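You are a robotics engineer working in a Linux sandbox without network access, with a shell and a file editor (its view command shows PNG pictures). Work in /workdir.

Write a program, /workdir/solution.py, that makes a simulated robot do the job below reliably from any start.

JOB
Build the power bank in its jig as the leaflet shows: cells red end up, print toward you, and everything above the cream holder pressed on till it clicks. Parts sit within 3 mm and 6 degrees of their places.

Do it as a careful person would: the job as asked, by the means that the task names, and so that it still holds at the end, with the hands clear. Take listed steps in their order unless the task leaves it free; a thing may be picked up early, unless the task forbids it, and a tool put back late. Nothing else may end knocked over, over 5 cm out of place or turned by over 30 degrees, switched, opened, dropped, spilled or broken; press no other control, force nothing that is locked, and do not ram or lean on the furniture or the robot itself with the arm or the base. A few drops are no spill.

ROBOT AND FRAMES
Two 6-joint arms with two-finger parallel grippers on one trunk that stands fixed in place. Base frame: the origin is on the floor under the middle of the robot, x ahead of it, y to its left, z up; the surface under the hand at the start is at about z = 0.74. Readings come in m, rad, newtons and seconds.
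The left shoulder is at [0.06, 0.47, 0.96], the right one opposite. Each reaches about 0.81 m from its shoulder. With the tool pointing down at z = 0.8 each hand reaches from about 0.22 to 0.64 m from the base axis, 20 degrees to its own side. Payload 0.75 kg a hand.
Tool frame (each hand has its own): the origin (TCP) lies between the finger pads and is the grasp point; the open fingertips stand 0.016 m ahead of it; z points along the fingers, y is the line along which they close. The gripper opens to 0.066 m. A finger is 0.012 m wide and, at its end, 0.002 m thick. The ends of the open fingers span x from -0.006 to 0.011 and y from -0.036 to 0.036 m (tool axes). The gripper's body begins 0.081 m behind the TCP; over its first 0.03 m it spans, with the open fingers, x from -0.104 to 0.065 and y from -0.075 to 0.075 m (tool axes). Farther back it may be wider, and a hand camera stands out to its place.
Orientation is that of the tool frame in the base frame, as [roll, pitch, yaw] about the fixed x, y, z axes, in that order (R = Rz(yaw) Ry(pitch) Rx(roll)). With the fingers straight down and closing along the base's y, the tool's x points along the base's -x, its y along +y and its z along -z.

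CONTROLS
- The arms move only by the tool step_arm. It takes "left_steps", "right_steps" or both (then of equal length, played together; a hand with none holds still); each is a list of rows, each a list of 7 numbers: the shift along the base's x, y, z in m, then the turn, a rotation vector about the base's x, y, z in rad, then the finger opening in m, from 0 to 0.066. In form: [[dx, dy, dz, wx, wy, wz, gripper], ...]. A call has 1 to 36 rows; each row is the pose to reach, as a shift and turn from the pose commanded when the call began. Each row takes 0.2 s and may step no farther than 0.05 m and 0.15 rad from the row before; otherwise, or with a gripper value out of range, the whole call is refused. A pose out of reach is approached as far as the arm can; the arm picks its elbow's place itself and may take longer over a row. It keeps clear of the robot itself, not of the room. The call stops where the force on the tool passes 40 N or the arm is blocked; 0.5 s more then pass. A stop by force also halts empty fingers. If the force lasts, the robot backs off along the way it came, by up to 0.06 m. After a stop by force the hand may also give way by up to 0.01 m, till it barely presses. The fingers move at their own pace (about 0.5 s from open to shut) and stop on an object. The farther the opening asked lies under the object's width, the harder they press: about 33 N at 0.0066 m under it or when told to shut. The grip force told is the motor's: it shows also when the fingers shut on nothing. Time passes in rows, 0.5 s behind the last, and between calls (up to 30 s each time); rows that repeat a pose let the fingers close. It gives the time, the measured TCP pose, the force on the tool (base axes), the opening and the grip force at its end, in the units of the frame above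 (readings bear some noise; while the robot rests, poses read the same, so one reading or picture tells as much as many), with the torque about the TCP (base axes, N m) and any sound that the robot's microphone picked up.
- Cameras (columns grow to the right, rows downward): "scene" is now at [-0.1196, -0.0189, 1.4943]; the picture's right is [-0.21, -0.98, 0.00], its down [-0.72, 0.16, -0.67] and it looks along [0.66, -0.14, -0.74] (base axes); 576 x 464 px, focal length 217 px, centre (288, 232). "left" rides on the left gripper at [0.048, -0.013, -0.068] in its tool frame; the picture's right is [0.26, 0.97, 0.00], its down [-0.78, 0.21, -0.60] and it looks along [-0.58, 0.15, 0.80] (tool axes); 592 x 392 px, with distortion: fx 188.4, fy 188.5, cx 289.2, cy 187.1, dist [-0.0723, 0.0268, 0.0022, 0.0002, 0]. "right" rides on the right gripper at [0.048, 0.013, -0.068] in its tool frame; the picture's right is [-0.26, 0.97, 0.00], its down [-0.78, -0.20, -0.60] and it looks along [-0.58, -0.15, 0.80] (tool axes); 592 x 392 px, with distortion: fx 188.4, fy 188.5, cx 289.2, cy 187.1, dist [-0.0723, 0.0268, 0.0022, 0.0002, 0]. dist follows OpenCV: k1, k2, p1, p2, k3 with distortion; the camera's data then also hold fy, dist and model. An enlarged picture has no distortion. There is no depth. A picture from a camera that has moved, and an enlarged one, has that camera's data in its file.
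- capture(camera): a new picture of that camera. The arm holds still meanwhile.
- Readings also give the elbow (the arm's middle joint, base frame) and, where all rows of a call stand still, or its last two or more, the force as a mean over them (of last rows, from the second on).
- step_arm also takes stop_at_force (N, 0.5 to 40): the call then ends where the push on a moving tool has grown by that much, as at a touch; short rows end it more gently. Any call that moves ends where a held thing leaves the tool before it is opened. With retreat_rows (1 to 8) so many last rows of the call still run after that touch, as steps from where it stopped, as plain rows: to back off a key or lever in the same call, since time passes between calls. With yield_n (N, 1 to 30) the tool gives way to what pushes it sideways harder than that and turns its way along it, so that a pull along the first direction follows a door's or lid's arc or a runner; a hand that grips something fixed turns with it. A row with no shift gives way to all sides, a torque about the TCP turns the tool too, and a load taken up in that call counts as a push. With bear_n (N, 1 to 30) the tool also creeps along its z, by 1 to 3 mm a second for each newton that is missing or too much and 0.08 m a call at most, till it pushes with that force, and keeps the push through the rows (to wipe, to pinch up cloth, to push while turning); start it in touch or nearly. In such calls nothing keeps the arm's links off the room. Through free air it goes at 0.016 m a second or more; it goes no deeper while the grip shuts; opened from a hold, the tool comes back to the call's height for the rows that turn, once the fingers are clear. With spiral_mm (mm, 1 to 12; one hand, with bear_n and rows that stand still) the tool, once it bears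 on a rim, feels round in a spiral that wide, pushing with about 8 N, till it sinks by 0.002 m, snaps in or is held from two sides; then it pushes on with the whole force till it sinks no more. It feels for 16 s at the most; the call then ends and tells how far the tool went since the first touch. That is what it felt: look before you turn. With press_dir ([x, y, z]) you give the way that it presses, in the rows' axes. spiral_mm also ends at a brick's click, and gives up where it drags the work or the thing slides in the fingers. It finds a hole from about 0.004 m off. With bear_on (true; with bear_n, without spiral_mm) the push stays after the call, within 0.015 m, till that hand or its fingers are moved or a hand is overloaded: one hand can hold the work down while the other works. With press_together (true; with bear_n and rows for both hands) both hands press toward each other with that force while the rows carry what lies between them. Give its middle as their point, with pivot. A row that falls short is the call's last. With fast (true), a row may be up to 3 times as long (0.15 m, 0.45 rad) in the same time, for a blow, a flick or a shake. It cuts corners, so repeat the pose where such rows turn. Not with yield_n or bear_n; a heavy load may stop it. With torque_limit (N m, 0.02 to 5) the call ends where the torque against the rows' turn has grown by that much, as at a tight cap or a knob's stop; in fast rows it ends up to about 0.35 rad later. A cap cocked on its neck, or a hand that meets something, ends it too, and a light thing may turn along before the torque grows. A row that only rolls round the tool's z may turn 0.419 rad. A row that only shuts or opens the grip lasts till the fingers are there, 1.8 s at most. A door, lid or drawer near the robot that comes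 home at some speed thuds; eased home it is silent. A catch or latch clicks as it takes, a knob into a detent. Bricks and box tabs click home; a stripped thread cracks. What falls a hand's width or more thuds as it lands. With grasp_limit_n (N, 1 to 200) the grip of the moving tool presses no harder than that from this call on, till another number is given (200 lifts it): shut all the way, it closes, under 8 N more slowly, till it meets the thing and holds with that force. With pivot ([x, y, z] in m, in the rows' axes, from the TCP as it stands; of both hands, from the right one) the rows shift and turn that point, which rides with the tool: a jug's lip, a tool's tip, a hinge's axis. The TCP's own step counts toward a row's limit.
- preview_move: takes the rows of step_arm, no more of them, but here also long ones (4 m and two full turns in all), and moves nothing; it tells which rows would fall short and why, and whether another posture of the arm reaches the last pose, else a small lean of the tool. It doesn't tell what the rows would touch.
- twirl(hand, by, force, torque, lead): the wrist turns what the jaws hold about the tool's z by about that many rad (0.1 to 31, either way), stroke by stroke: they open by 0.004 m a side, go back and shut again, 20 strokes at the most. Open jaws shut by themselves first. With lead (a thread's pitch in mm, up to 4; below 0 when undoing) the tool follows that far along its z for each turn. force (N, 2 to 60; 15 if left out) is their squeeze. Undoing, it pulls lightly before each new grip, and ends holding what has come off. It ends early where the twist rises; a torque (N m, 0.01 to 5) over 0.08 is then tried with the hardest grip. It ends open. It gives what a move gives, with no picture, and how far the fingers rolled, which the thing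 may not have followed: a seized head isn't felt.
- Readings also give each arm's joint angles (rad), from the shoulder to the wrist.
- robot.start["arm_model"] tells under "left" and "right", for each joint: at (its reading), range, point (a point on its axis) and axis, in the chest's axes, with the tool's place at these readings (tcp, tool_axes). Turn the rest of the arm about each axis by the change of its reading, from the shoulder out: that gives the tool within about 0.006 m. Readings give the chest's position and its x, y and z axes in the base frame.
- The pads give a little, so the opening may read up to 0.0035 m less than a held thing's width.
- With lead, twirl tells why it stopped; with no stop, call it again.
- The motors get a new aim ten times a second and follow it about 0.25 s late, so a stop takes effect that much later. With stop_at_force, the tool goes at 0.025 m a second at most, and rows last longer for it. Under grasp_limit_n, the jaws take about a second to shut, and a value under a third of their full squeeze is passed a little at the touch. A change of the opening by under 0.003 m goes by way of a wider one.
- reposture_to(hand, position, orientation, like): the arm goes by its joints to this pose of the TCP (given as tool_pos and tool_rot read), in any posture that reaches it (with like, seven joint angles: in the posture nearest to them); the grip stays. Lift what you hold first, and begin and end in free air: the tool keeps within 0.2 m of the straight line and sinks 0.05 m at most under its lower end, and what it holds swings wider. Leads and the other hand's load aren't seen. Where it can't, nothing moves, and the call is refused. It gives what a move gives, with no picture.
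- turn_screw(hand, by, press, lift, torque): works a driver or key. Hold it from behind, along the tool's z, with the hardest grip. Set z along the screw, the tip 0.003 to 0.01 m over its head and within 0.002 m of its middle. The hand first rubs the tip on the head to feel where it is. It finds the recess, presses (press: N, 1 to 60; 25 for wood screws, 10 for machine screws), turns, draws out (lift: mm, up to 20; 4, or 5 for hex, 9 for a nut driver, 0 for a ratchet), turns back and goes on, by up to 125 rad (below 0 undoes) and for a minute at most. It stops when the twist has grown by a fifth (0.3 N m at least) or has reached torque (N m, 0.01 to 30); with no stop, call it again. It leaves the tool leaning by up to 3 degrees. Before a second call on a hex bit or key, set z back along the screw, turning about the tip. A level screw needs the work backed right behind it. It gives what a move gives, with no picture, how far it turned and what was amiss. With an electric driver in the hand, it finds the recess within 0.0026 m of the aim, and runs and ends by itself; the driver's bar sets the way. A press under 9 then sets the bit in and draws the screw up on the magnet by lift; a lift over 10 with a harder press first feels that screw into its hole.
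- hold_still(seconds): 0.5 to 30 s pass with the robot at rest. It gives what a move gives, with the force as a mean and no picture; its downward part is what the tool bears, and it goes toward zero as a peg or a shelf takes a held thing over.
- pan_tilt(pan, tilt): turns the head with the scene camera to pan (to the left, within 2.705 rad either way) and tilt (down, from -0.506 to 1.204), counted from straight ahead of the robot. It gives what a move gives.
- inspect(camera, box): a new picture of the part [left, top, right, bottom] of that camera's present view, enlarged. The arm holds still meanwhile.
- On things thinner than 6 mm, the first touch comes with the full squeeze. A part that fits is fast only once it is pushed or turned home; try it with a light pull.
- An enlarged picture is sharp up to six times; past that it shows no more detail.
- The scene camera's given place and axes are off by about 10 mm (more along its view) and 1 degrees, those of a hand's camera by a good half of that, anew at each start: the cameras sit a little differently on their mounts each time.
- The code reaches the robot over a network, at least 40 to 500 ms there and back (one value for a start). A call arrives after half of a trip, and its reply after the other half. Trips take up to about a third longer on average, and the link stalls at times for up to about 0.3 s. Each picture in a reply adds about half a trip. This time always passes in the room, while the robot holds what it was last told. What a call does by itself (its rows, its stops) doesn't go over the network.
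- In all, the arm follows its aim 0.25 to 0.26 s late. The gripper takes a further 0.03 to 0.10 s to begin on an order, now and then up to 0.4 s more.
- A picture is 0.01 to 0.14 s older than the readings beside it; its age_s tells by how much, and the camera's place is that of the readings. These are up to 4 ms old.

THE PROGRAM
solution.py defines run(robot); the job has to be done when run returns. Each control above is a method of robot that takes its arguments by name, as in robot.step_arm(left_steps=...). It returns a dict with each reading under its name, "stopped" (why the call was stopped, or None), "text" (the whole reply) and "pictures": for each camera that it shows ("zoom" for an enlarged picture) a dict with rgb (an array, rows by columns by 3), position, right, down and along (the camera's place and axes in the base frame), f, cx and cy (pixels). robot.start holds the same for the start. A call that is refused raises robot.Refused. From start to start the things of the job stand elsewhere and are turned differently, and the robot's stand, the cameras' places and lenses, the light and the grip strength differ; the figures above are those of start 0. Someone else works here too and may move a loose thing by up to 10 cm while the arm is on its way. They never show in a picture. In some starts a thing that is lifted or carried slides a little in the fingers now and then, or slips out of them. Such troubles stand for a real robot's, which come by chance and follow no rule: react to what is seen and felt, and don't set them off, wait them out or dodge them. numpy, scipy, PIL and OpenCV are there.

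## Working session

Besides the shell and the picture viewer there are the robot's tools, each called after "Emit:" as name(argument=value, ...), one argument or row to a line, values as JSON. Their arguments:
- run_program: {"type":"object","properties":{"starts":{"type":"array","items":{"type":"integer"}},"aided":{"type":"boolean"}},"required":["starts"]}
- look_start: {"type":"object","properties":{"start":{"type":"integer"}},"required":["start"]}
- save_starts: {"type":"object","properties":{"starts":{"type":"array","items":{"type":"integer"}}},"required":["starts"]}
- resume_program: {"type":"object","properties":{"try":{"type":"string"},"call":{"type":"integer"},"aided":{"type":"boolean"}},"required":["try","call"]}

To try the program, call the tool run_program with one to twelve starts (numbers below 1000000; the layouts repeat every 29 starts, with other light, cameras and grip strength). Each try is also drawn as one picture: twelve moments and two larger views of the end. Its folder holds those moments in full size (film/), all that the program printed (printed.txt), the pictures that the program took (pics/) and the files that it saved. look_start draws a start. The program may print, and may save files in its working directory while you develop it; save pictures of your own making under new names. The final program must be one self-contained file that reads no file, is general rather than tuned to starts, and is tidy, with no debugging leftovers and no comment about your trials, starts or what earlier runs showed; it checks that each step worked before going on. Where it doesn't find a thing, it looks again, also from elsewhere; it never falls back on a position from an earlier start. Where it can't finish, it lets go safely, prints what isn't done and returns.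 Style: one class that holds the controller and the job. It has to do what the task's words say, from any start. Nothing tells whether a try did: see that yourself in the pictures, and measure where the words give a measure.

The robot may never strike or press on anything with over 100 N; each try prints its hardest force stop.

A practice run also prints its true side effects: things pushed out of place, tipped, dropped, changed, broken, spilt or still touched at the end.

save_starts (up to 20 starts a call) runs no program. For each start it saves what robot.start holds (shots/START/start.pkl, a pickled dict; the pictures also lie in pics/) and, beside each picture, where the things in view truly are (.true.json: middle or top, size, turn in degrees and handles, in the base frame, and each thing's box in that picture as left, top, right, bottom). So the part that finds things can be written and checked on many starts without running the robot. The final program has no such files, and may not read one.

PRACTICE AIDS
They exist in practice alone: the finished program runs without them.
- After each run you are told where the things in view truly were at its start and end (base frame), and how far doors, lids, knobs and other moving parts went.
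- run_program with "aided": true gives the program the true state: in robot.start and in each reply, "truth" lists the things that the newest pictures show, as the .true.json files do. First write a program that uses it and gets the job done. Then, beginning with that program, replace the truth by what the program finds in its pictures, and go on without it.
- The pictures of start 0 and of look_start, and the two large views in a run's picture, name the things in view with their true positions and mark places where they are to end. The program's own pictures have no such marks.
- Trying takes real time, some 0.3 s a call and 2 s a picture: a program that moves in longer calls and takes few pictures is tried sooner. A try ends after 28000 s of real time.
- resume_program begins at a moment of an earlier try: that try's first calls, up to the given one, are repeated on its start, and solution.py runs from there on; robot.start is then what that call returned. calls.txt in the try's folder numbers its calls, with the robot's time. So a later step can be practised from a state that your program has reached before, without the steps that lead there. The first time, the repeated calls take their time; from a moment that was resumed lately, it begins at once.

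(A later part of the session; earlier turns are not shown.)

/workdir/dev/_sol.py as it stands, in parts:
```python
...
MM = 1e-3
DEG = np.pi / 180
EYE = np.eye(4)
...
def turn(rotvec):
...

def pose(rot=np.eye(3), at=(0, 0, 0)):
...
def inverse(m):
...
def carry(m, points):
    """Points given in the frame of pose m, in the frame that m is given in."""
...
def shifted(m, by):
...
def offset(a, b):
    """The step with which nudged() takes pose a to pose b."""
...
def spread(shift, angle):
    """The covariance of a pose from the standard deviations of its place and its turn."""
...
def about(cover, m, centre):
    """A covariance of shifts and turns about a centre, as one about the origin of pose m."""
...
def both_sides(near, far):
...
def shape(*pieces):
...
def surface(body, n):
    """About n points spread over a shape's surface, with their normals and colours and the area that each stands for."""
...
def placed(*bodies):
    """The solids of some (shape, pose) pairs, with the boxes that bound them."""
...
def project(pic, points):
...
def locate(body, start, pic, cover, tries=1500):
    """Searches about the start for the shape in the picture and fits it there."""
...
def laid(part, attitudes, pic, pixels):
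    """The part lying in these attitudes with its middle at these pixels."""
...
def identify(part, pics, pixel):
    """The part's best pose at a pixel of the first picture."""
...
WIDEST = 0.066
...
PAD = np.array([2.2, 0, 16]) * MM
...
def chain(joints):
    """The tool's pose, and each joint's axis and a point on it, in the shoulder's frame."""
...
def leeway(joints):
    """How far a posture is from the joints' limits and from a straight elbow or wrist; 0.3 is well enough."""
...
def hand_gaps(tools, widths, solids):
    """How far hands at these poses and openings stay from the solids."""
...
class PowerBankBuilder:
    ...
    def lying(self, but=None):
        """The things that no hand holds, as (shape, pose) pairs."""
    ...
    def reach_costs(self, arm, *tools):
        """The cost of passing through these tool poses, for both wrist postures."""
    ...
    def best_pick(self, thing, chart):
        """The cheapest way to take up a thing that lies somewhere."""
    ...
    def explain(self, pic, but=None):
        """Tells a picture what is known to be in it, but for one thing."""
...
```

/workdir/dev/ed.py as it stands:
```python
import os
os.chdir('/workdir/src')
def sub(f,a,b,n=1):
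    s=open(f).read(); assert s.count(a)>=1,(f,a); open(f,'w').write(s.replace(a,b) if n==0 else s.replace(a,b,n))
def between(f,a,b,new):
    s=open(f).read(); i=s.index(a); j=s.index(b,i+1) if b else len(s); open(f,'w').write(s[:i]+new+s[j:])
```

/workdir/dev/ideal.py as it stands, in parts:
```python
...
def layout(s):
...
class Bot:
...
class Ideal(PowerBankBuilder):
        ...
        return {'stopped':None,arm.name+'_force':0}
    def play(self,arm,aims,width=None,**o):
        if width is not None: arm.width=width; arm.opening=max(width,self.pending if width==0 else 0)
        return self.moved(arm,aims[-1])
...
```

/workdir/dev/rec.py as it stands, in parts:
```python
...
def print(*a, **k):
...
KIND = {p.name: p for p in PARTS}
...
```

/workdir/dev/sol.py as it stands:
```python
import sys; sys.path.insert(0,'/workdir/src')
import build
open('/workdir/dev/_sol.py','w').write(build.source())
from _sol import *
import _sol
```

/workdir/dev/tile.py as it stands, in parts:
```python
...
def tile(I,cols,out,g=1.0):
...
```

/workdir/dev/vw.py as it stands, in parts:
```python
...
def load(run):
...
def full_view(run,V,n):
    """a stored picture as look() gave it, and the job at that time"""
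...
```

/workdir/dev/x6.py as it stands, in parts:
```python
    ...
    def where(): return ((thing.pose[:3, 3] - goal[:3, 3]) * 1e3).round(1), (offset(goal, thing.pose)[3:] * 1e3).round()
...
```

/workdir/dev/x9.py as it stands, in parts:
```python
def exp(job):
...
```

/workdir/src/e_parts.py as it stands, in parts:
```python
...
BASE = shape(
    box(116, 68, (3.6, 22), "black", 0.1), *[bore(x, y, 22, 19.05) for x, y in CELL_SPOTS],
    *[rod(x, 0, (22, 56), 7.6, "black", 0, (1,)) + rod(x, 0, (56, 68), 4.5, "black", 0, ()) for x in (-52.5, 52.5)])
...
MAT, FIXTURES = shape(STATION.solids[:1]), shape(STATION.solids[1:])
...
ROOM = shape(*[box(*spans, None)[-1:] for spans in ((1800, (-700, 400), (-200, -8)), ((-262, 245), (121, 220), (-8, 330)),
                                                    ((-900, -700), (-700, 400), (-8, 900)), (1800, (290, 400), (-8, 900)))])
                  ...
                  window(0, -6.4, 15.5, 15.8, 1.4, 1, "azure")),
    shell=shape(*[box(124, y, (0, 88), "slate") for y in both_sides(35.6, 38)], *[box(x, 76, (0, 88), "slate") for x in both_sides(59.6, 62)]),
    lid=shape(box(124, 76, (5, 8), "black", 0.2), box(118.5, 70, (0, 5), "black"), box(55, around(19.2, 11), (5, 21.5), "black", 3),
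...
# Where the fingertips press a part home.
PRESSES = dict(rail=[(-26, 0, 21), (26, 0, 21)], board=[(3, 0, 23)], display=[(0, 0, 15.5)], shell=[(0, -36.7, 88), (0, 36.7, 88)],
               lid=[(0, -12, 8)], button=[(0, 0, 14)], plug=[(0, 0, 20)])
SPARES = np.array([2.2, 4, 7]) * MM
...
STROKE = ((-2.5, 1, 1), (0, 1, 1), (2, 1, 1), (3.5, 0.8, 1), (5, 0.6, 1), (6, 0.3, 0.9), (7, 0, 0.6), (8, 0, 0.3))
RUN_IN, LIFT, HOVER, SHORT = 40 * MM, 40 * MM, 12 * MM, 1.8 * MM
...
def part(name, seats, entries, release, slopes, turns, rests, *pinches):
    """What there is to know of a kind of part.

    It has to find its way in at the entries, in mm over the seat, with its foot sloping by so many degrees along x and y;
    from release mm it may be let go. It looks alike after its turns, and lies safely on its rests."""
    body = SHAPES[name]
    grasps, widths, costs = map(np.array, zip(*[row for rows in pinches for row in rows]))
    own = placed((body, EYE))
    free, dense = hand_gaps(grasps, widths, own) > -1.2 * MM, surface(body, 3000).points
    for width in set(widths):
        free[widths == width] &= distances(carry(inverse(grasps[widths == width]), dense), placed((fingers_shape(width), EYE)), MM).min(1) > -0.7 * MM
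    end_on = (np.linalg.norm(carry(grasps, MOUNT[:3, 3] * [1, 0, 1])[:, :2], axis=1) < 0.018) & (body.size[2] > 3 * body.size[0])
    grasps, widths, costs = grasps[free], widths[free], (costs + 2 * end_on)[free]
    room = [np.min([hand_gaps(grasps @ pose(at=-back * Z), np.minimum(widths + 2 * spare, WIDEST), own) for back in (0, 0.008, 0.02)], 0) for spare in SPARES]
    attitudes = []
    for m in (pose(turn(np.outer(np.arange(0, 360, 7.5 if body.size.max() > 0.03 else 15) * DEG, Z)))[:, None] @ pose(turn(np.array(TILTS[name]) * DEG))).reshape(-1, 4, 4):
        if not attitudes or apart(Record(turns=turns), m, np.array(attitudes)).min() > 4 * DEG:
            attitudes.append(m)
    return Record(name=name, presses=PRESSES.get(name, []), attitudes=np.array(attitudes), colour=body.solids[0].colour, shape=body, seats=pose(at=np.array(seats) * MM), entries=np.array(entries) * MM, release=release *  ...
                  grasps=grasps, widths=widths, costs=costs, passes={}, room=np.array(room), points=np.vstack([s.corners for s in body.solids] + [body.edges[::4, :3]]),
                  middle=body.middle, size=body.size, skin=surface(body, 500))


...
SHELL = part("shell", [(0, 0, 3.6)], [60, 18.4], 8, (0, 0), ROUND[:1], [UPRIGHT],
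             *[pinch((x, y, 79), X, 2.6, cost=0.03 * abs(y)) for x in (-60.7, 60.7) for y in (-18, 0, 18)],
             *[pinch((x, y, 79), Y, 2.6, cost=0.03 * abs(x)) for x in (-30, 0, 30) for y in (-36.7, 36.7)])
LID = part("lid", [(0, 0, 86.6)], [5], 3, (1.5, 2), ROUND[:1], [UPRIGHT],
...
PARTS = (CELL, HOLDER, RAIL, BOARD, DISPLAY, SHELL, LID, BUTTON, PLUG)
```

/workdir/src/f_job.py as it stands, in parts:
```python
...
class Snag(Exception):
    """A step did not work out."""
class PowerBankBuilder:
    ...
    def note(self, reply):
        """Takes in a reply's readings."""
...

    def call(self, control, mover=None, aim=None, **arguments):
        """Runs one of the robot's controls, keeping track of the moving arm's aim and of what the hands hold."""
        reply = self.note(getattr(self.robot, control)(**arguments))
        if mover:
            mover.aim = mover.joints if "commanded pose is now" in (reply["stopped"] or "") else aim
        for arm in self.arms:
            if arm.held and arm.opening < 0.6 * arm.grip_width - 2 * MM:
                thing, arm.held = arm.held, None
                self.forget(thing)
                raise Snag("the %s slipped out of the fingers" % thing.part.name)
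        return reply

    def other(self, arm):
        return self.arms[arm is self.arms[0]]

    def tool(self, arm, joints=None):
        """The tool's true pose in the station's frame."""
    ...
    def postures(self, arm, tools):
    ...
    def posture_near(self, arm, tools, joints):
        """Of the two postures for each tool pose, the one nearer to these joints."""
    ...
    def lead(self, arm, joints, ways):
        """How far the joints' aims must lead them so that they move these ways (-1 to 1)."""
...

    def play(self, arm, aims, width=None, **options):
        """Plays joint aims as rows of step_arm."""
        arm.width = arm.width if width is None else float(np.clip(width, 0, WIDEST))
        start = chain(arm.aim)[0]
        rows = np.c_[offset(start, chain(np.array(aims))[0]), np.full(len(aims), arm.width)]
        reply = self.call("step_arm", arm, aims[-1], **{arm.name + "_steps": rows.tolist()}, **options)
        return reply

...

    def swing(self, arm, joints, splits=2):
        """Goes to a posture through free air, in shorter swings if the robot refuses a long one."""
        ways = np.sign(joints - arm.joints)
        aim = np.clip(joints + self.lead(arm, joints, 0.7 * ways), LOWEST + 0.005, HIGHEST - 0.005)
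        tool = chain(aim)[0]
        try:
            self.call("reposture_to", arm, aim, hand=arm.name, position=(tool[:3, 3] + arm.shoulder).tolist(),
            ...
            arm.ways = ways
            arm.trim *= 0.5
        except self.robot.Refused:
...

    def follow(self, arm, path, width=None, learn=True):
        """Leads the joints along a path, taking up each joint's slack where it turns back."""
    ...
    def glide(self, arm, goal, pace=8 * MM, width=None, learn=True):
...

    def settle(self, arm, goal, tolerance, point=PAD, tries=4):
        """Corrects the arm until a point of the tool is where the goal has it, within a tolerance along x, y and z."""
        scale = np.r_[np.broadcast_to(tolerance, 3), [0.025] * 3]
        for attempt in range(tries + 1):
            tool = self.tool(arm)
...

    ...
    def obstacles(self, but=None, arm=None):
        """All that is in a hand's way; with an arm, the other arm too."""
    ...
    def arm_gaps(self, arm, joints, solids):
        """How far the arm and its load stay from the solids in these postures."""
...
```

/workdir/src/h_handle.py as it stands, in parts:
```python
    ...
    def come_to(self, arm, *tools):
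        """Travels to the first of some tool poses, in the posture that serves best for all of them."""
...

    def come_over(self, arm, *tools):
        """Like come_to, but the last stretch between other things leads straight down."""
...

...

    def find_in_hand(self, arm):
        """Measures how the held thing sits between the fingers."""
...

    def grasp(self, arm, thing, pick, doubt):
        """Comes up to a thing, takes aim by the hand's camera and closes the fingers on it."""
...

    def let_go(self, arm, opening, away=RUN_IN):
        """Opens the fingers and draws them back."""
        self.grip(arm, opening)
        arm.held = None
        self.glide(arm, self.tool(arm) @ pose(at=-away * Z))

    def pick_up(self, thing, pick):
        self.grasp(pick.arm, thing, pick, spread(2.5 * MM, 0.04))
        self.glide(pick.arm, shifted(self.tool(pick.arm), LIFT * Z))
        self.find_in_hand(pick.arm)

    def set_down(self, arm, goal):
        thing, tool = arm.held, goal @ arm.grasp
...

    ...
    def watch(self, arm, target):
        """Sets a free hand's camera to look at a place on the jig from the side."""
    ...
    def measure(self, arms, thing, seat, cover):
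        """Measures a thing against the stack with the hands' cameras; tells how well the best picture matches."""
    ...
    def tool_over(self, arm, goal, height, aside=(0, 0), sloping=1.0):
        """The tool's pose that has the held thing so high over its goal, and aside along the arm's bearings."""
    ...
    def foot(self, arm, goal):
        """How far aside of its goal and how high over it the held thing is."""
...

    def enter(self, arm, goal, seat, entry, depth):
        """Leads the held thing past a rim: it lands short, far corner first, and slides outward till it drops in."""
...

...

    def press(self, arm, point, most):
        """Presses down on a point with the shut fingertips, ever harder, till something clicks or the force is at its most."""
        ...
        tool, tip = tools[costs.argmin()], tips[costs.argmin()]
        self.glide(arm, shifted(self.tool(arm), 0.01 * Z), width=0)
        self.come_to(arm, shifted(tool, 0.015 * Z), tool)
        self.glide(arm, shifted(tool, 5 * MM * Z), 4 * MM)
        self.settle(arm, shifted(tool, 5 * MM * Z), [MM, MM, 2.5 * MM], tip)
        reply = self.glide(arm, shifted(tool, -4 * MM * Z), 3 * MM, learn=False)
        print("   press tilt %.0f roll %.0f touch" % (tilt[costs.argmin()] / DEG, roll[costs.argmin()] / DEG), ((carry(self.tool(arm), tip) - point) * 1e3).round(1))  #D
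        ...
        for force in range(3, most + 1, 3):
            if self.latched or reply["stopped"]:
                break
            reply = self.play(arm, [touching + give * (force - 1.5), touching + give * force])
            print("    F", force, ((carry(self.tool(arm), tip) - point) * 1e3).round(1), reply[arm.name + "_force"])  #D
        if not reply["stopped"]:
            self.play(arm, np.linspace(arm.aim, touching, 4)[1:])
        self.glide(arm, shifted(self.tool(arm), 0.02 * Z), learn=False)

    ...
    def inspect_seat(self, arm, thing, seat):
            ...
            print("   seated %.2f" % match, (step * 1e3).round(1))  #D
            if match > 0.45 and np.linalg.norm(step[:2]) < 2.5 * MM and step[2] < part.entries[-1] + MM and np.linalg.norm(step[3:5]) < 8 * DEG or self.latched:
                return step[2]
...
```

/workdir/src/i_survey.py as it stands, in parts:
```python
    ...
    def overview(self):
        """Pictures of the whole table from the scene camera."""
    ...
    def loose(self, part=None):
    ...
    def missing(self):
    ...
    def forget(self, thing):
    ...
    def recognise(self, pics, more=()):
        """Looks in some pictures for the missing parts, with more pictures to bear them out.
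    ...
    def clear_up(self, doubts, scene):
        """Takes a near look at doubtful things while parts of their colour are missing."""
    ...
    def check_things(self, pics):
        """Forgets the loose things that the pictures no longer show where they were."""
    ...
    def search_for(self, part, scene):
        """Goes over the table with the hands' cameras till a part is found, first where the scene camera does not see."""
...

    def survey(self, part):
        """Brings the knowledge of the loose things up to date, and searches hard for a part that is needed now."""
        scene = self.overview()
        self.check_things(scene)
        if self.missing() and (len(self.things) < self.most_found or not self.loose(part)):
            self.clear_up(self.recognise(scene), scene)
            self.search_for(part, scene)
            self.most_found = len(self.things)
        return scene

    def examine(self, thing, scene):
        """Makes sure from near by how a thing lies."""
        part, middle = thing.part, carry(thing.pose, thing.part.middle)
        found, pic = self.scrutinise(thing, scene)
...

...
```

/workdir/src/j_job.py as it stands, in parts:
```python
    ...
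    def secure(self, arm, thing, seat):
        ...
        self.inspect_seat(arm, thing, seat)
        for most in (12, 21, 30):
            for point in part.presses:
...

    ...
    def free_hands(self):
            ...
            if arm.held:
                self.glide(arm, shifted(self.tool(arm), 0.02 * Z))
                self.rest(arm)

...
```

View /workdir/pics/a.png

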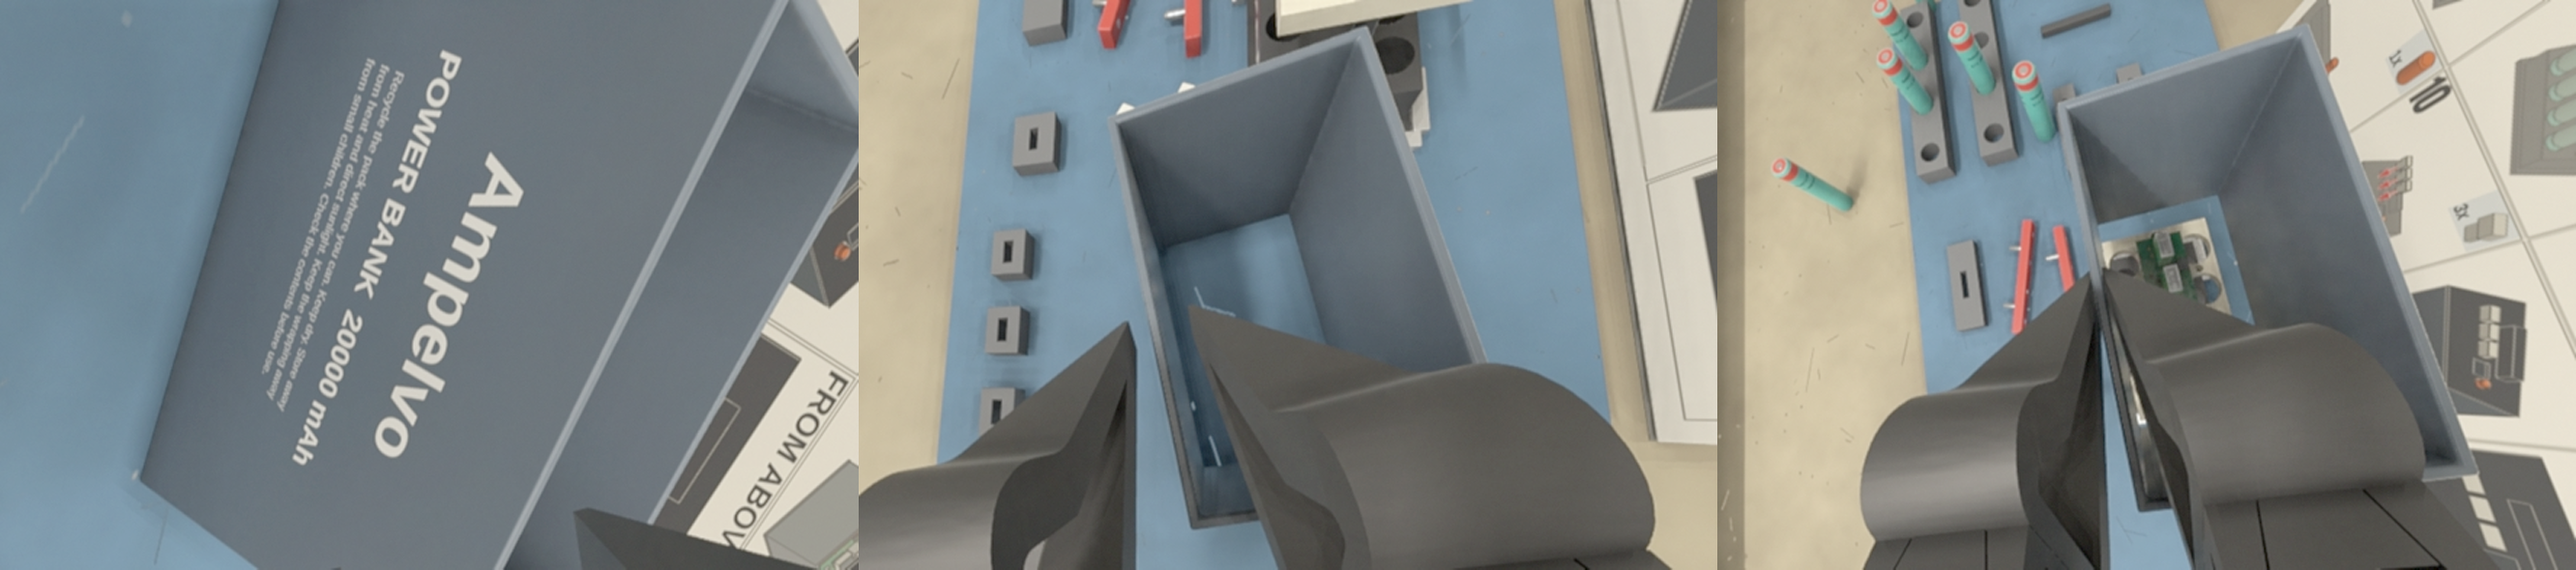

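```bash
cd /workdir/dev; ls ../runs/031_start10/v*.png | xargs -n1 basename | tr '\n' ' '; ./py lk.py 031_start10 3 1 48p 55p 56p 57p 63p 64p 65p 98 100
```

```text
v0003.png v0004.png v0006.png v0008.png v0010.png v0012.png v0014.png v0016.png v0018.png v0020.png v0022.png v0024.png v0027.png v0029.png v0031.png v0033.png v0035.png v0037.png v0039.png v0041.png v0043.png v0045.png v0047.png v0048.png v0049.png v0051.png v0053.png v0055.png v0057.png v0059.png v0061.png v0063.png v0065.png v0069.png v0071.png v0073.png v0076.png v0078.png v0083.png v0098.png v0100.png 
```

View /workdir/pics/a.png

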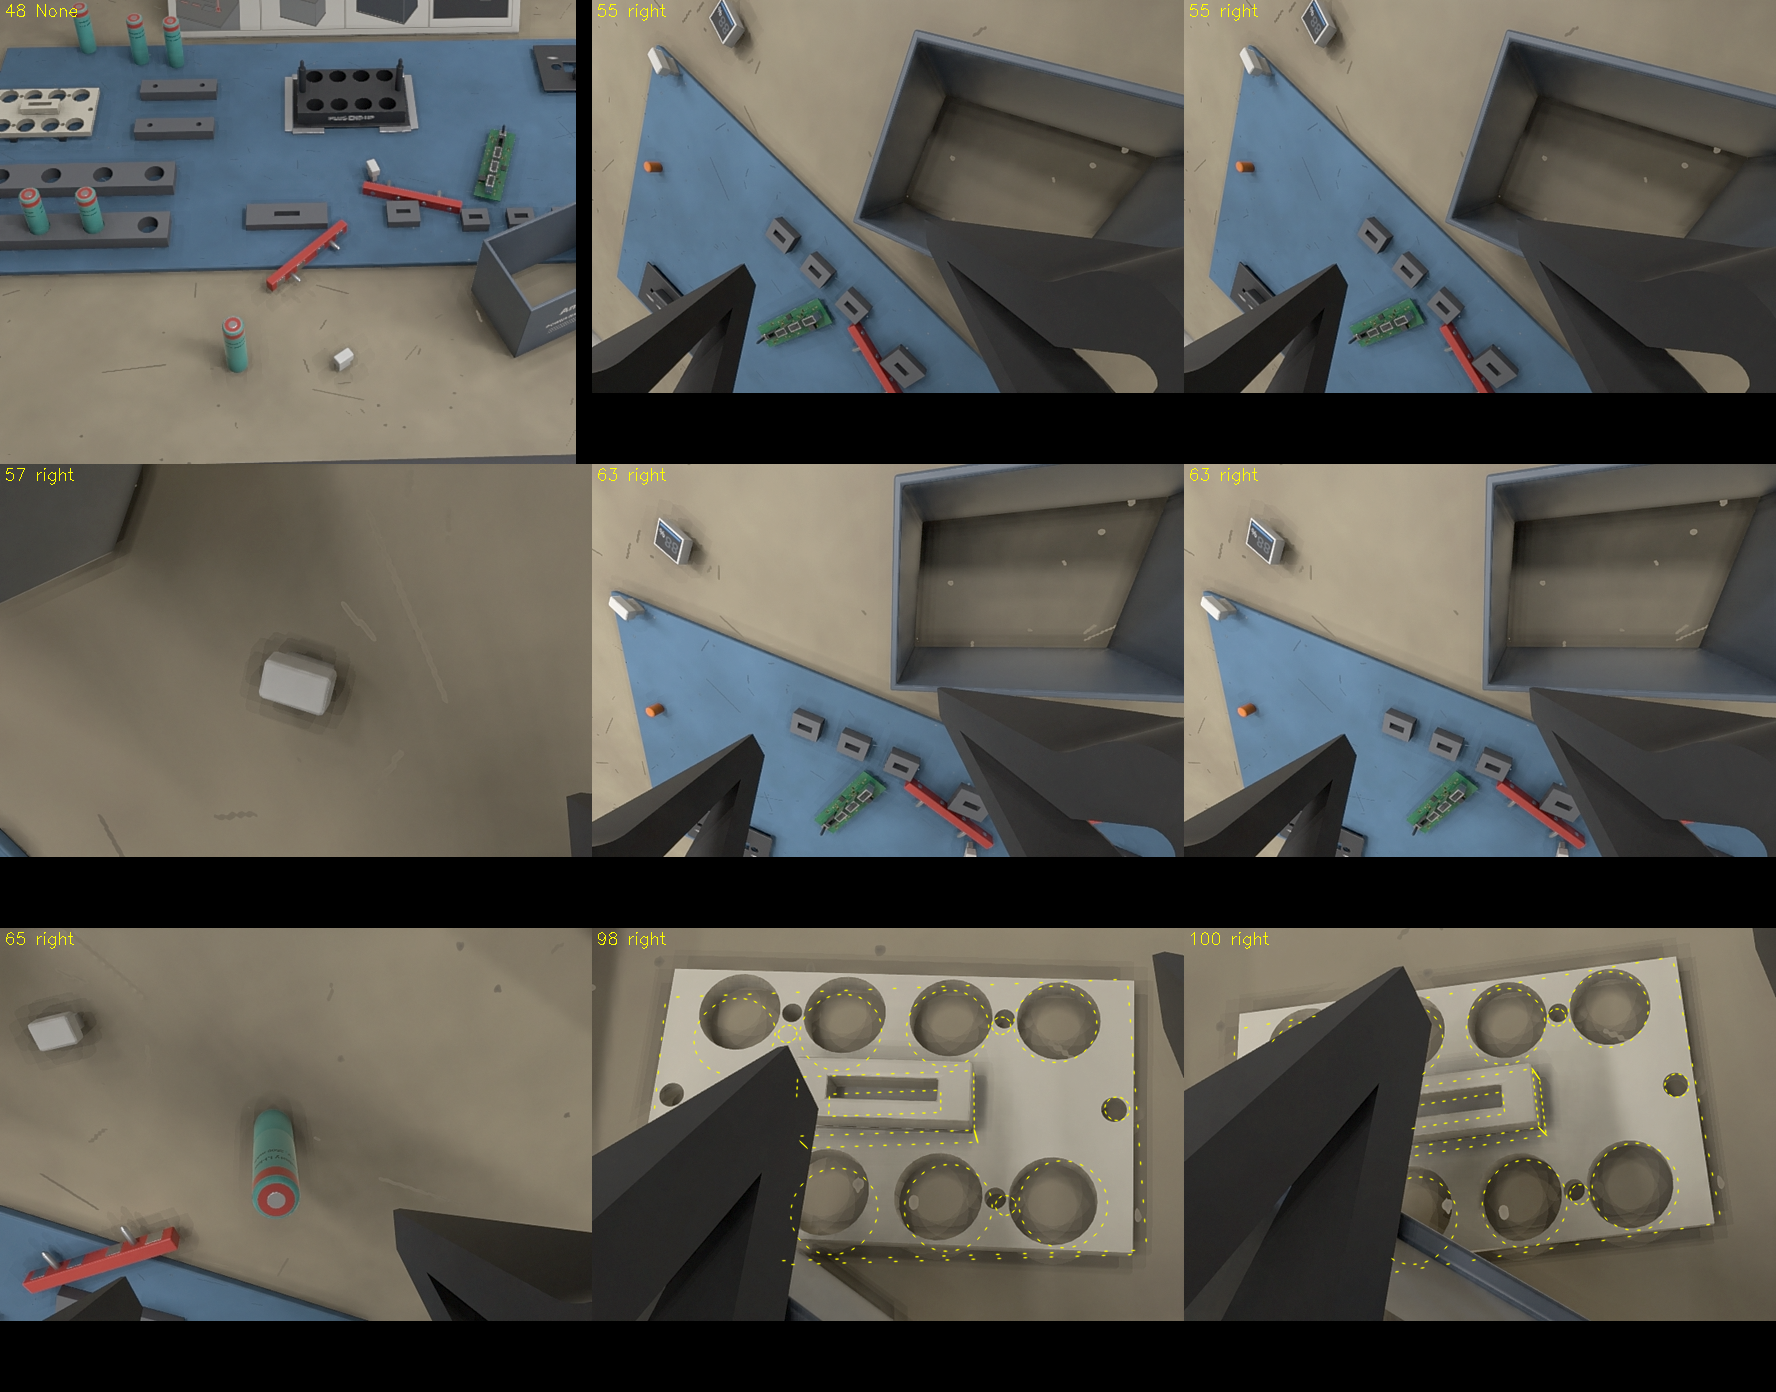

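```bash
cd /workdir/dev; cat > /tmp/e.py <<'EOF'
from ed import *
sub('e_parts.py','both_sides(35.6, 38)','both_sides(35, 38)')
sub('e_parts.py','both_sides(59.6, 62)','both_sides(59, 62)')
sub('e_parts.py','shell=[(0, -36.7, 88), (0, 36.7, 88)]','shell=[(0, -36.5, 88), (0, 36.5, 88)]')
sub('e_parts.py','X, 2.6, cost=0.03 * abs(y)) for x in (-60.7, 60.7)','X, 3, cost=0.03 * abs(y)) for x in (-60.5, 60.5)')
sub('e_parts.py','Y, 2.6, cost=0.03 * abs(x)) for x in (-30, 0, 30) for y in (-36.7, 36.7)','Y, 3, cost=0.03 * abs(x)) for x in (-30, 0, 30) for y in (-36.5, 36.5)')
EOF
./py /tmp/e.py; cat > /tmp/s1.py <<'EOF'
from vw import *
run='031_start10'; L,V=load(run); ims=[]
for n in (49,55,63):
    p,job=full_view(run,V,n); job.explain(p)
    px=project(p,np.array([.174,-.254,.04]))[0] if n==49 else np.array([440,140.]) if n==55 else np.array([450,110.])
    f=identify(SHELL,[p],px); print(n,f.score,f.pose[:3,3]*1e3,offset(EYE,f.pose)[3:]/DEG)
S=pose(turn(Z*np.pi/2),(-0.065,-0.6225,-0.748))
for e in L:
    if 'right_tool_pos' in e and 44<=e['n']<=56: print(e['n'],e['call'],carry(S,np.array(e['right_tool_pos']))*1e3,e['right_force'],e['time_s'],e.get('heard'),e.get('stopped'))
for run in ('031_start4',):
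    L,V=load(run)
    for n in (246,253,260,268):
        p,job=full_view(run,V,n); t=[t for t in job.things if t.part is SHELL][0]
        p.blockers=np.vstack([placed(*p.hands,*job.lying(t),(BASE,EYE)).planes])
        m=t.pose if n<268 else shifted(SHELL.seats[0],.017*Z)
        f=locate(SHELL.shape,m,p,spread(3*MM,.05),5000)
        f=locate(SHELL.shape,f.pose,p,spread(3*MM,.05),5000)
        print(n,round(f.match,2),offset(SHELL.seats[0],t.pose)*1e3,offset(SHELL.seats[0],f.seems)*1e3,np.sqrt(np.diag(f.cover))*1e3)
EOF
./py /tmp/s1.py; grep -h -B1 -A1 "gone" ../runs/02[89]*/log.txt ../runs/02[5-8]*/printed.txt | head -20
```

```text
49 1.21149555839604 [ 173.83 -254.73   -3.89] [ 4.65 -0.98 23.64]
== rail [  0. -22.  57.] call 221 real 455
   gone display 0.17
     scene white 0.81 [691.  89.  10.] 0.81 display
--
== board [ 0.  0. 66.] call 345 real 703
   gone plug 0.42
     scene white 0.97 [13. -4. 10.] 0.00 Traceback (most recent call last):
  File "/tmp/s1.py", line 6, in <module>
    f=identify(SHELL,[p],px); print(n,f.score,f.pose[:3,3]*1e3,offset(EYE,f.pose)[3:]/DEG)
                                              ^^^^^^
AttributeError: 'types.SimpleNamespace' object has no attribute 'pose'
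```

```bash
cd /workdir/dev; python3 - <<'EOF'
s=open('/tmp/s1.py').read()
s=s.replace("    f=identify(SHELL,[p],px); print(n,f.score,f.pose[:3,3]*1e3,offset(EYE,f.pose)[3:]/DEG)","""    if n==49: f=identify(SHELL,[p],px); m0=f.pose
    else:
        c=[locate(SHELL.shape,laid(SHELL,pose(turn(Z*a*DEG))[None],p,px)[0],p,spread([.015,.015,.003],[.04,.04,.15]),8000) for a in range(0,180,15)]; f=max(c,key=lambda f:f.match); f.score=f.match
    print(n,f.score,f.pose[:3,3]*1e3,offset(EYE,f.pose)[3:]/DEG)""")
open('/tmp/s1.py','w').write(s)
EOF
./py /tmp/s1.py
```

```text
49 1.21149555839604 [ 173.83 -254.73   -3.89] [ 4.65 -0.98 23.64]
55 0.7510578793962731 [  99.52 -313.22   -8.24] [-0.49 -0.07 19.75]
63 0.8242272135523997 [  99.14 -312.65   -7.69] [  -0.19   -0.43 -160.13]
44 reposture_to [ 444.2 -306.5  392.5] [0.4, -0.2, -1.0] 80.0 None None
46 reposture_to [ 444.2 -306.6  392.5] [1.8, 0.8, -0.6] 83.3 None None
50 reposture_to [ 318.8 -224.3  148.1] [2.2, -0.1, 3.1] 94.3 None None
52 reposture_to [   2.9 -158.9  150.6] [-9.0, -10.9, -1.1] 97.5 None None
54 reposture_to [ 120.5 -265.2  132.6] [6.2, 7.8, -2.2] 100.2 None None
56 reposture_to [ -36.1 -351.9  148.6] [-3.6, -9.8, -0.1] 102.0 None None
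246 0.83 [-2.96  0.61 76.61  9.74  7.77  1.6 ] [-3.01  0.67 76.16 12.69 11.2   6.43] [0.15 0.17 0.22 2.22 2.75 1.58]
253 0.8 [  2.18  -2.16  24.07 -15.87  -5.71  -2.21] [  2.4   -1.78  23.78 -12.4   -4.72   0.3 ] [0.21 0.36 0.23 4.57 3.85 1.51]
260 0.81 [ 1.06 -0.28 21.75 -5.4  -3.8  -0.54] [  0.57  -0.28  22.67 -10.65   0.61   1.45] [0.2  0.35 0.22 4.43 3.63 1.45]
268 0.73 [0. 0. 3. 0. 0. 0.] [ -1.52   2.02  18.36  -6.64 -17.55 -16.68] [0.23 0.35 0.24 4.34 2.89 1.42]
```

```bash
cd /workdir/dev; cat > /tmp/e.py <<'EOF'
from ed import *
# robust rows, stops, per-row widths
between('f_job.py','    def call(','    def other(','''    def call(self, control, mover=None, aim=None, **arguments):
        """Runs one of the robot's controls, keeping track of the moving arm's aim and of what the hands hold."""
        reply = self.note(getattr(self.robot, control)(**arguments))
        stopped = reply.get("stopped") or ""
        if mover:
            mover.aim = mover.joints if "commanded pose is now" in stopped else aim
        for arm in self.arms:
            if arm.held and arm.opening < 0.6 * arm.grip_width - MM:
                thing, arm.held = arm.held, None
                self.forget(thing)
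                raise Snag("the %s slipped out of the fingers" % thing.part.name)
        if "commanded pose is now" in stopped:
            raise Snag("the %s arm was %s" % (mover.name, stopped.split(";")[0]))
        return reply

''')
between('f_job.py','    def play(','    def swing(','''    def play(self, arm, aims, width=None):
        """Plays joint aims as rows of step_arm; the fingers take up a new opening in the last row."""
        stops = np.vstack([arm.aim, aims])
        tools = chain(stops)[0]
        strides = np.linalg.norm(offset(tools[:-1], tools[1:]).reshape(-1, 2, 3), axis=2) / [0.04, 0.12]
        aims = np.vstack([np.linspace(a, b, int(stride.max()) + 2)[1:] for a, b, stride in zip(stops, stops[1:], strides)])
        while len(aims) > 36:
            self.play(arm, aims[:30])
            aims = aims[30:]
        rows = np.c_[offset(chain(arm.aim)[0], chain(aims)[0]), np.full(len(aims), arm.width)]
        arm.width = rows[-1, 6] = arm.width if width is None else float(np.clip(width, 0, WIDEST))
        return self.call("step_arm", arm, aims[-1], **{arm.name + "_steps": rows.tolist()})

    def grip(self, arm, width):
        self.play(arm, [arm.aim], width)

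    def relax(self, arm, width=None):
        """Takes the strain off the joints, so that the arm neither creeps nor bears on anything."""
        arm.ways = np.zeros(6)
        self.play(arm, [arm.joints + self.lead(arm, arm.joints, arm.ways)] * (1 if width is None else 4), width)

''')
between('h_handle.py','    def come_over(','    def find_in_hand(','''    def clear_above(self, arm, tool, joints, least=0.0):
        """The lowest pose straight over a tool pose at which the hand and its load are clear of all things."""
        tools = shifted(tool, np.outer(np.arange(least, 0.125, 0.005), Z))
        joints = self.posture_near(arm, tools, joints)
        reached = np.minimum.accumulate(leeway(joints)) > 0.05
        return tools[np.where(reached, np.minimum(self.arm_gaps(arm, np.nan_to_num(joints), self.obstacles()), 0.018), -1).argmax()]

    def come_over(self, arm, *tools):
        """Like come_to, but the last stretch between other things leads straight down."""
        above = self.clear_above(arm, tools[0], self.postures(arm, tools[0])[self.reach_costs(arm, *tools).argmin()])
        self.come_to(arm, above, *tools)
        if above[2, 3] > tools[0][2, 3]:
            self.glide(arm, tools[0], 6 * MM)

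    def rise(self, arm, least):
        self.glide(arm, self.clear_above(arm, self.tool(arm), arm.joints, least))

''')
between('h_handle.py','    def let_go(','    def set_down(','''    def let_go(self, arm, opening, away=RUN_IN):
        """Opens the fingers and draws them back."""
        tool, arm.held = self.tool(arm), None
        self.relax(arm, opening)
        self.glide(arm, tool @ pose(at=-away * Z))

    def pick_up(self, thing, pick):
        self.grasp(pick.arm, thing, pick, spread(2.5 * MM, 0.04))
        self.rise(pick.arm, LIFT)
        self.find_in_hand(pick.arm)

''')
sub('f_job.py','def settle(self, arm, goal, tolerance, point=PAD, tries=4):','def settle(self, arm, goal, tolerance, point=PAD, tries=4, lever=0.0):')
sub('f_job.py','within a tolerance along x, y and z."""','within a tolerance along x, y and z.\n\n        With a lever, all that lies so far from the point has to be about as near."""')
sub('f_job.py','[0.025] * 3]','[1.2 * MM / max(lever, 0.048)] * 3]')
between('h_handle.py','    def enter(','    def press(','''    def enter(self, arm, goal, seat, entry, floor):
        """Leads the held thing past a rim and down to a height.

        It lands short of the opening, far corner first, and slides outward till it drops in."""
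        thing = arm.held
        spots = np.mgrid[-4:4.1:0.5, -3:3.1:0.25].reshape(2, -1).T * MM
        chances = 1 / (1 + np.square(spots / MM).sum(1)) ** 2
        for attempt in range(12):
            if attempt in (0, 1, 3, 6, 9):
                arms = [arm] + [self.other(arm)] * (attempt > 1)
                if attempt == 3:
                    self.watch(arms[1], seat[:3, 3] + (entry + 0.01) * Z)
                self.measure(arms, thing, seat, about(spread(0.8 * MM, 0.015), thing.pose, carry(self.tool(arm), PAD)))
            aside = spots[chances.argmax()]
            ready = self.tool_over(arm, goal, entry + 5 * MM, aside - [SHORT, 0])
            self.glide(arm, ready, 4 * MM)
            miss = self.settle(arm, ready, [0.8 * MM, 0.8 * MM, 3 * MM], inverse(arm.grasp)[:3, 3], 3, thing.part.size.max())
            before = self.foot(arm, goal)
            tools = [self.tool_over(arm, goal, entry - down * MM, [aside[0] - short * SHORT, before[0][1]], sloping) for down, short, sloping in STROKE]
            reply = self.follow(arm, self.posture_near(arm, np.array(tools), arm.joints), learn=False)
            at, height = self.foot(arm, goal)
            print("   peck", attempt, (aside * 1e3).round(1), round(miss, 1), (np.r_[before] * 1e3).round(1), (np.r_[at, height] * 1e3).round(1), (offset(goal, thing.pose)[3:] * 1e3).round(), reply[arm.name + "_force"])  #D
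            if floor < height < entry - 2.5 * MM and not self.latched:
                reply = self.glide(arm, self.tool_over(arm, goal, floor or -1.5 * MM, at / 2, 0), 2.5 * MM, learn=False)
                height = self.foot(arm, goal)[1]
                print("   sunk", (np.r_[self.foot(arm, goal)] * 1e3).round(1), (offset(goal, arm.held.pose)[3:] * 1e3).round(), reply[arm.name + "_force"])  #D
            if self.latched or height < min(max(floor + 4 * MM, entry - 7 * MM), max(entry - 2.5 * MM, floor)):
                return
            swept = np.linspace(before[0], at, 7)[:, None]
            chances *= 1 - 0.7 * np.exp(-np.square((spots - swept) / (0.8 * MM)).sum(2).min(0))
            self.glide(arm, self.tool_over(arm, goal, entry + 9 * MM, at), 5 * MM, learn=False)
        raise Snag("the %s does not enter its seat" % thing.part.name)

    def insert(self, arm, goal, seat):
        """Leads the held thing into its seat as far as there is room for the fingers, and lets it go."""
        part, opening = arm.held.part, arm.grip_width + 2 * SPARES[0]
        heights = np.linspace(0, part.release, 9)
        gaps = hand_gaps(np.array([self.tool_over(arm, goal, height, sloping=0) for height in heights]), opening, self.obstacles())
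        lowest = heights[np.argmax(gaps > min(0.5 * MM, gaps.max() - 0.1 * MM))]
        print("   lowest", lowest, (gaps * 1e3).round(1))  #D
        self.latched = False
        self.come_over(arm, self.tool_over(arm, goal, part.entries[0] + HOVER), self.tool_over(arm, goal, part.release / 2, sloping=0))
        for entry, floor in zip(part.entries, [*part.entries[1:] + HOVER, lowest]):
            self.enter(arm, goal, seat, entry, floor)
        self.let_go(arm, opening, 0.03)

''')
sub('h_handle.py','self.glide(arm, shifted(self.tool(arm), 0.01 * Z), width=0)\n','self.rise(arm, 0.015)\n        self.grip(arm, 0)\n')
sub('h_handle.py','''            if self.latched or reply["stopped"]:
''','''            if self.latched:
''')
sub('h_handle.py','''        if not reply["stopped"]:
            self.play(arm, np.linspace(arm.aim, touching, 4)[1:])
''','''        self.play(arm, np.linspace(arm.aim, touching, 4)[1:])
''')
sub('h_handle.py','step[2] < part.entries[-1] + MM','step[2] < part.release + 1.5 * MM')
sub('h_handle.py','''            self.glide(arm, tool_at''' if False else 'reply = self.glide(arm, shifted(tool, -4 * MM * Z)','self.glide(arm, shifted(tool, -4 * MM * Z)')
sub('e_parts.py','+ [body.edges[::4, :3]]),','+ [body.edges[::4, :3], surface(body, 150).points]),')
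sub('j_job.py','''                self.glide(arm, shifted(self.tool(arm), 0.02 * Z))
''','''                self.rise(arm, 0.02)
''')
sub('j_job.py','for most in (12, 21, 30):','for most in (12, 18, 24):')
between('i_survey.py','    def survey(','    def examine(','''    def survey(self, part):
        """Brings the knowledge of the loose things up to date, and searches hard for a part that is needed now."""
        for looks_left in (2, 1, 0):
            scene = self.overview()
            self.check_things(scene)
            if not looks_left or not self.missing() or len(self.things) >= self.most_found and self.loose(part):
                break
            self.clear_up(self.recognise(scene), scene)
        self.search_for(part, scene)
        self.most_found = len(self.things)
        return scene

''')
EOF
./py /tmp/e.py; python3 - <<'EOF'
s=open('/workdir/dev/ideal.py').read()
s=s.replace("def play(self,arm,aims,width=None,**o):","def play(self,arm,aims,width=None):")
open('/workdir/dev/ideal.py','w').write(s)
EOF
cat > /tmp/s2.py <<'EOF'
import sys; sys.argv=sys.argv[:1]
from ideal import *
def top(job,hl):
    im=np.full((640,1100,3),235,np.uint8); P=lambda p:np.c_[550+p[:,0]*1000,220-p[:,1]*1000].astype(np.int32)
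    for b,m,c in [(MAT,EYE,(200,170,130)),(FIXTURES,EYE,(120,120,120)),(shape(ROOM.solids[1:2]),EYE,(200,200,200))]+[(t.part.shape,t.pose,(0,0,255) if t is hl else (0,120,0)) for t in job.things]:
        for s in b.corners: cv2.fillConvexPoly(im,cv2.convexHull(P(carry(m,s))),c)
    return im
ims=[]
for s,name in ((1,'display'),(1,'plug'),(3,'rail'),(11,'rail'),(17,'rail'),(9,'display'),(9,'lid'),(12,'button')):
    job=layout(s); job.__class__=Ideal; job.robot=Bot(); part=KIND[name]
    for t in list(job.things):
        if PARTS.index(t.part)<PARTS.index(part) if False else [p.name for p in PARTS].index(t.part.name)<[p.name for p in PARTS].index(name): job.forget(t)
    for t in job.loose(part):
        ch=Record(values=np.zeros((2,len(part.grasps)))); c=job.best_pick(t,ch).cost
        if c>25:
            R=t.pose[:3,:3]; print(s,name,t.pose[:3,3]*1e3,'axes x',R[:,0],'z',R[:,2],'cost',c, 'dist',[round(np.linalg.norm((t.pose-a.base)[:2,3])*1e3) for a in job.arms])
            keep=job.things; job.things=[t]; print('   alone',job.best_pick(t,ch).cost); job.things=keep
            im=top(job,t); cv2.putText(im,'%d %s'%(s,name),(5,25),0,.8,(0,0,0),2); ims.append(cv2.resize(im,None,fx=.6,fy=.6,interpolation=cv2.INTER_AREA))
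tile(ims,3,'/workdir/pics/a.png')
EOF
./py /tmp/s2.py
```

```text
1 display [150.06  68.71   0.52] axes x [ 0.46 -0.89 -0.  ] z [0.01 0.   1.  ] cost inf dist [678, 931]
   alone 0.7012836796169484
1 plug [342.55 158.24  -4.69] axes x [ 0.84 -0.55 -0.02] z [-0.54 -0.84  0.06] cost inf dist [722, 1135]
   alone inf
3 rail [75.47 93.26  6.45] axes x [ 0.96  0.29 -0.01] z [ 0.29 -0.96 -0.04] cost inf dist [738, 898]
   alone inf
11 rail [-206.31   89.86    5.69] axes x [ 0.96 -0.26 -0.  ] z [-0.26 -0.96 -0.03] cost inf dist [904, 720]
   alone inf
17 rail [-140.66   29.94    1.64] axes x [-0.52  0.85  0.01] z [0.8  0.49 0.34] cost inf dist [801, 712]
   alone inf
12 button [279.12 119.26  -2.42] axes x [1.   0.   0.06] z [ 0.   -1.   -0.04] cost inf dist [699, 1060]
   alone inf
```

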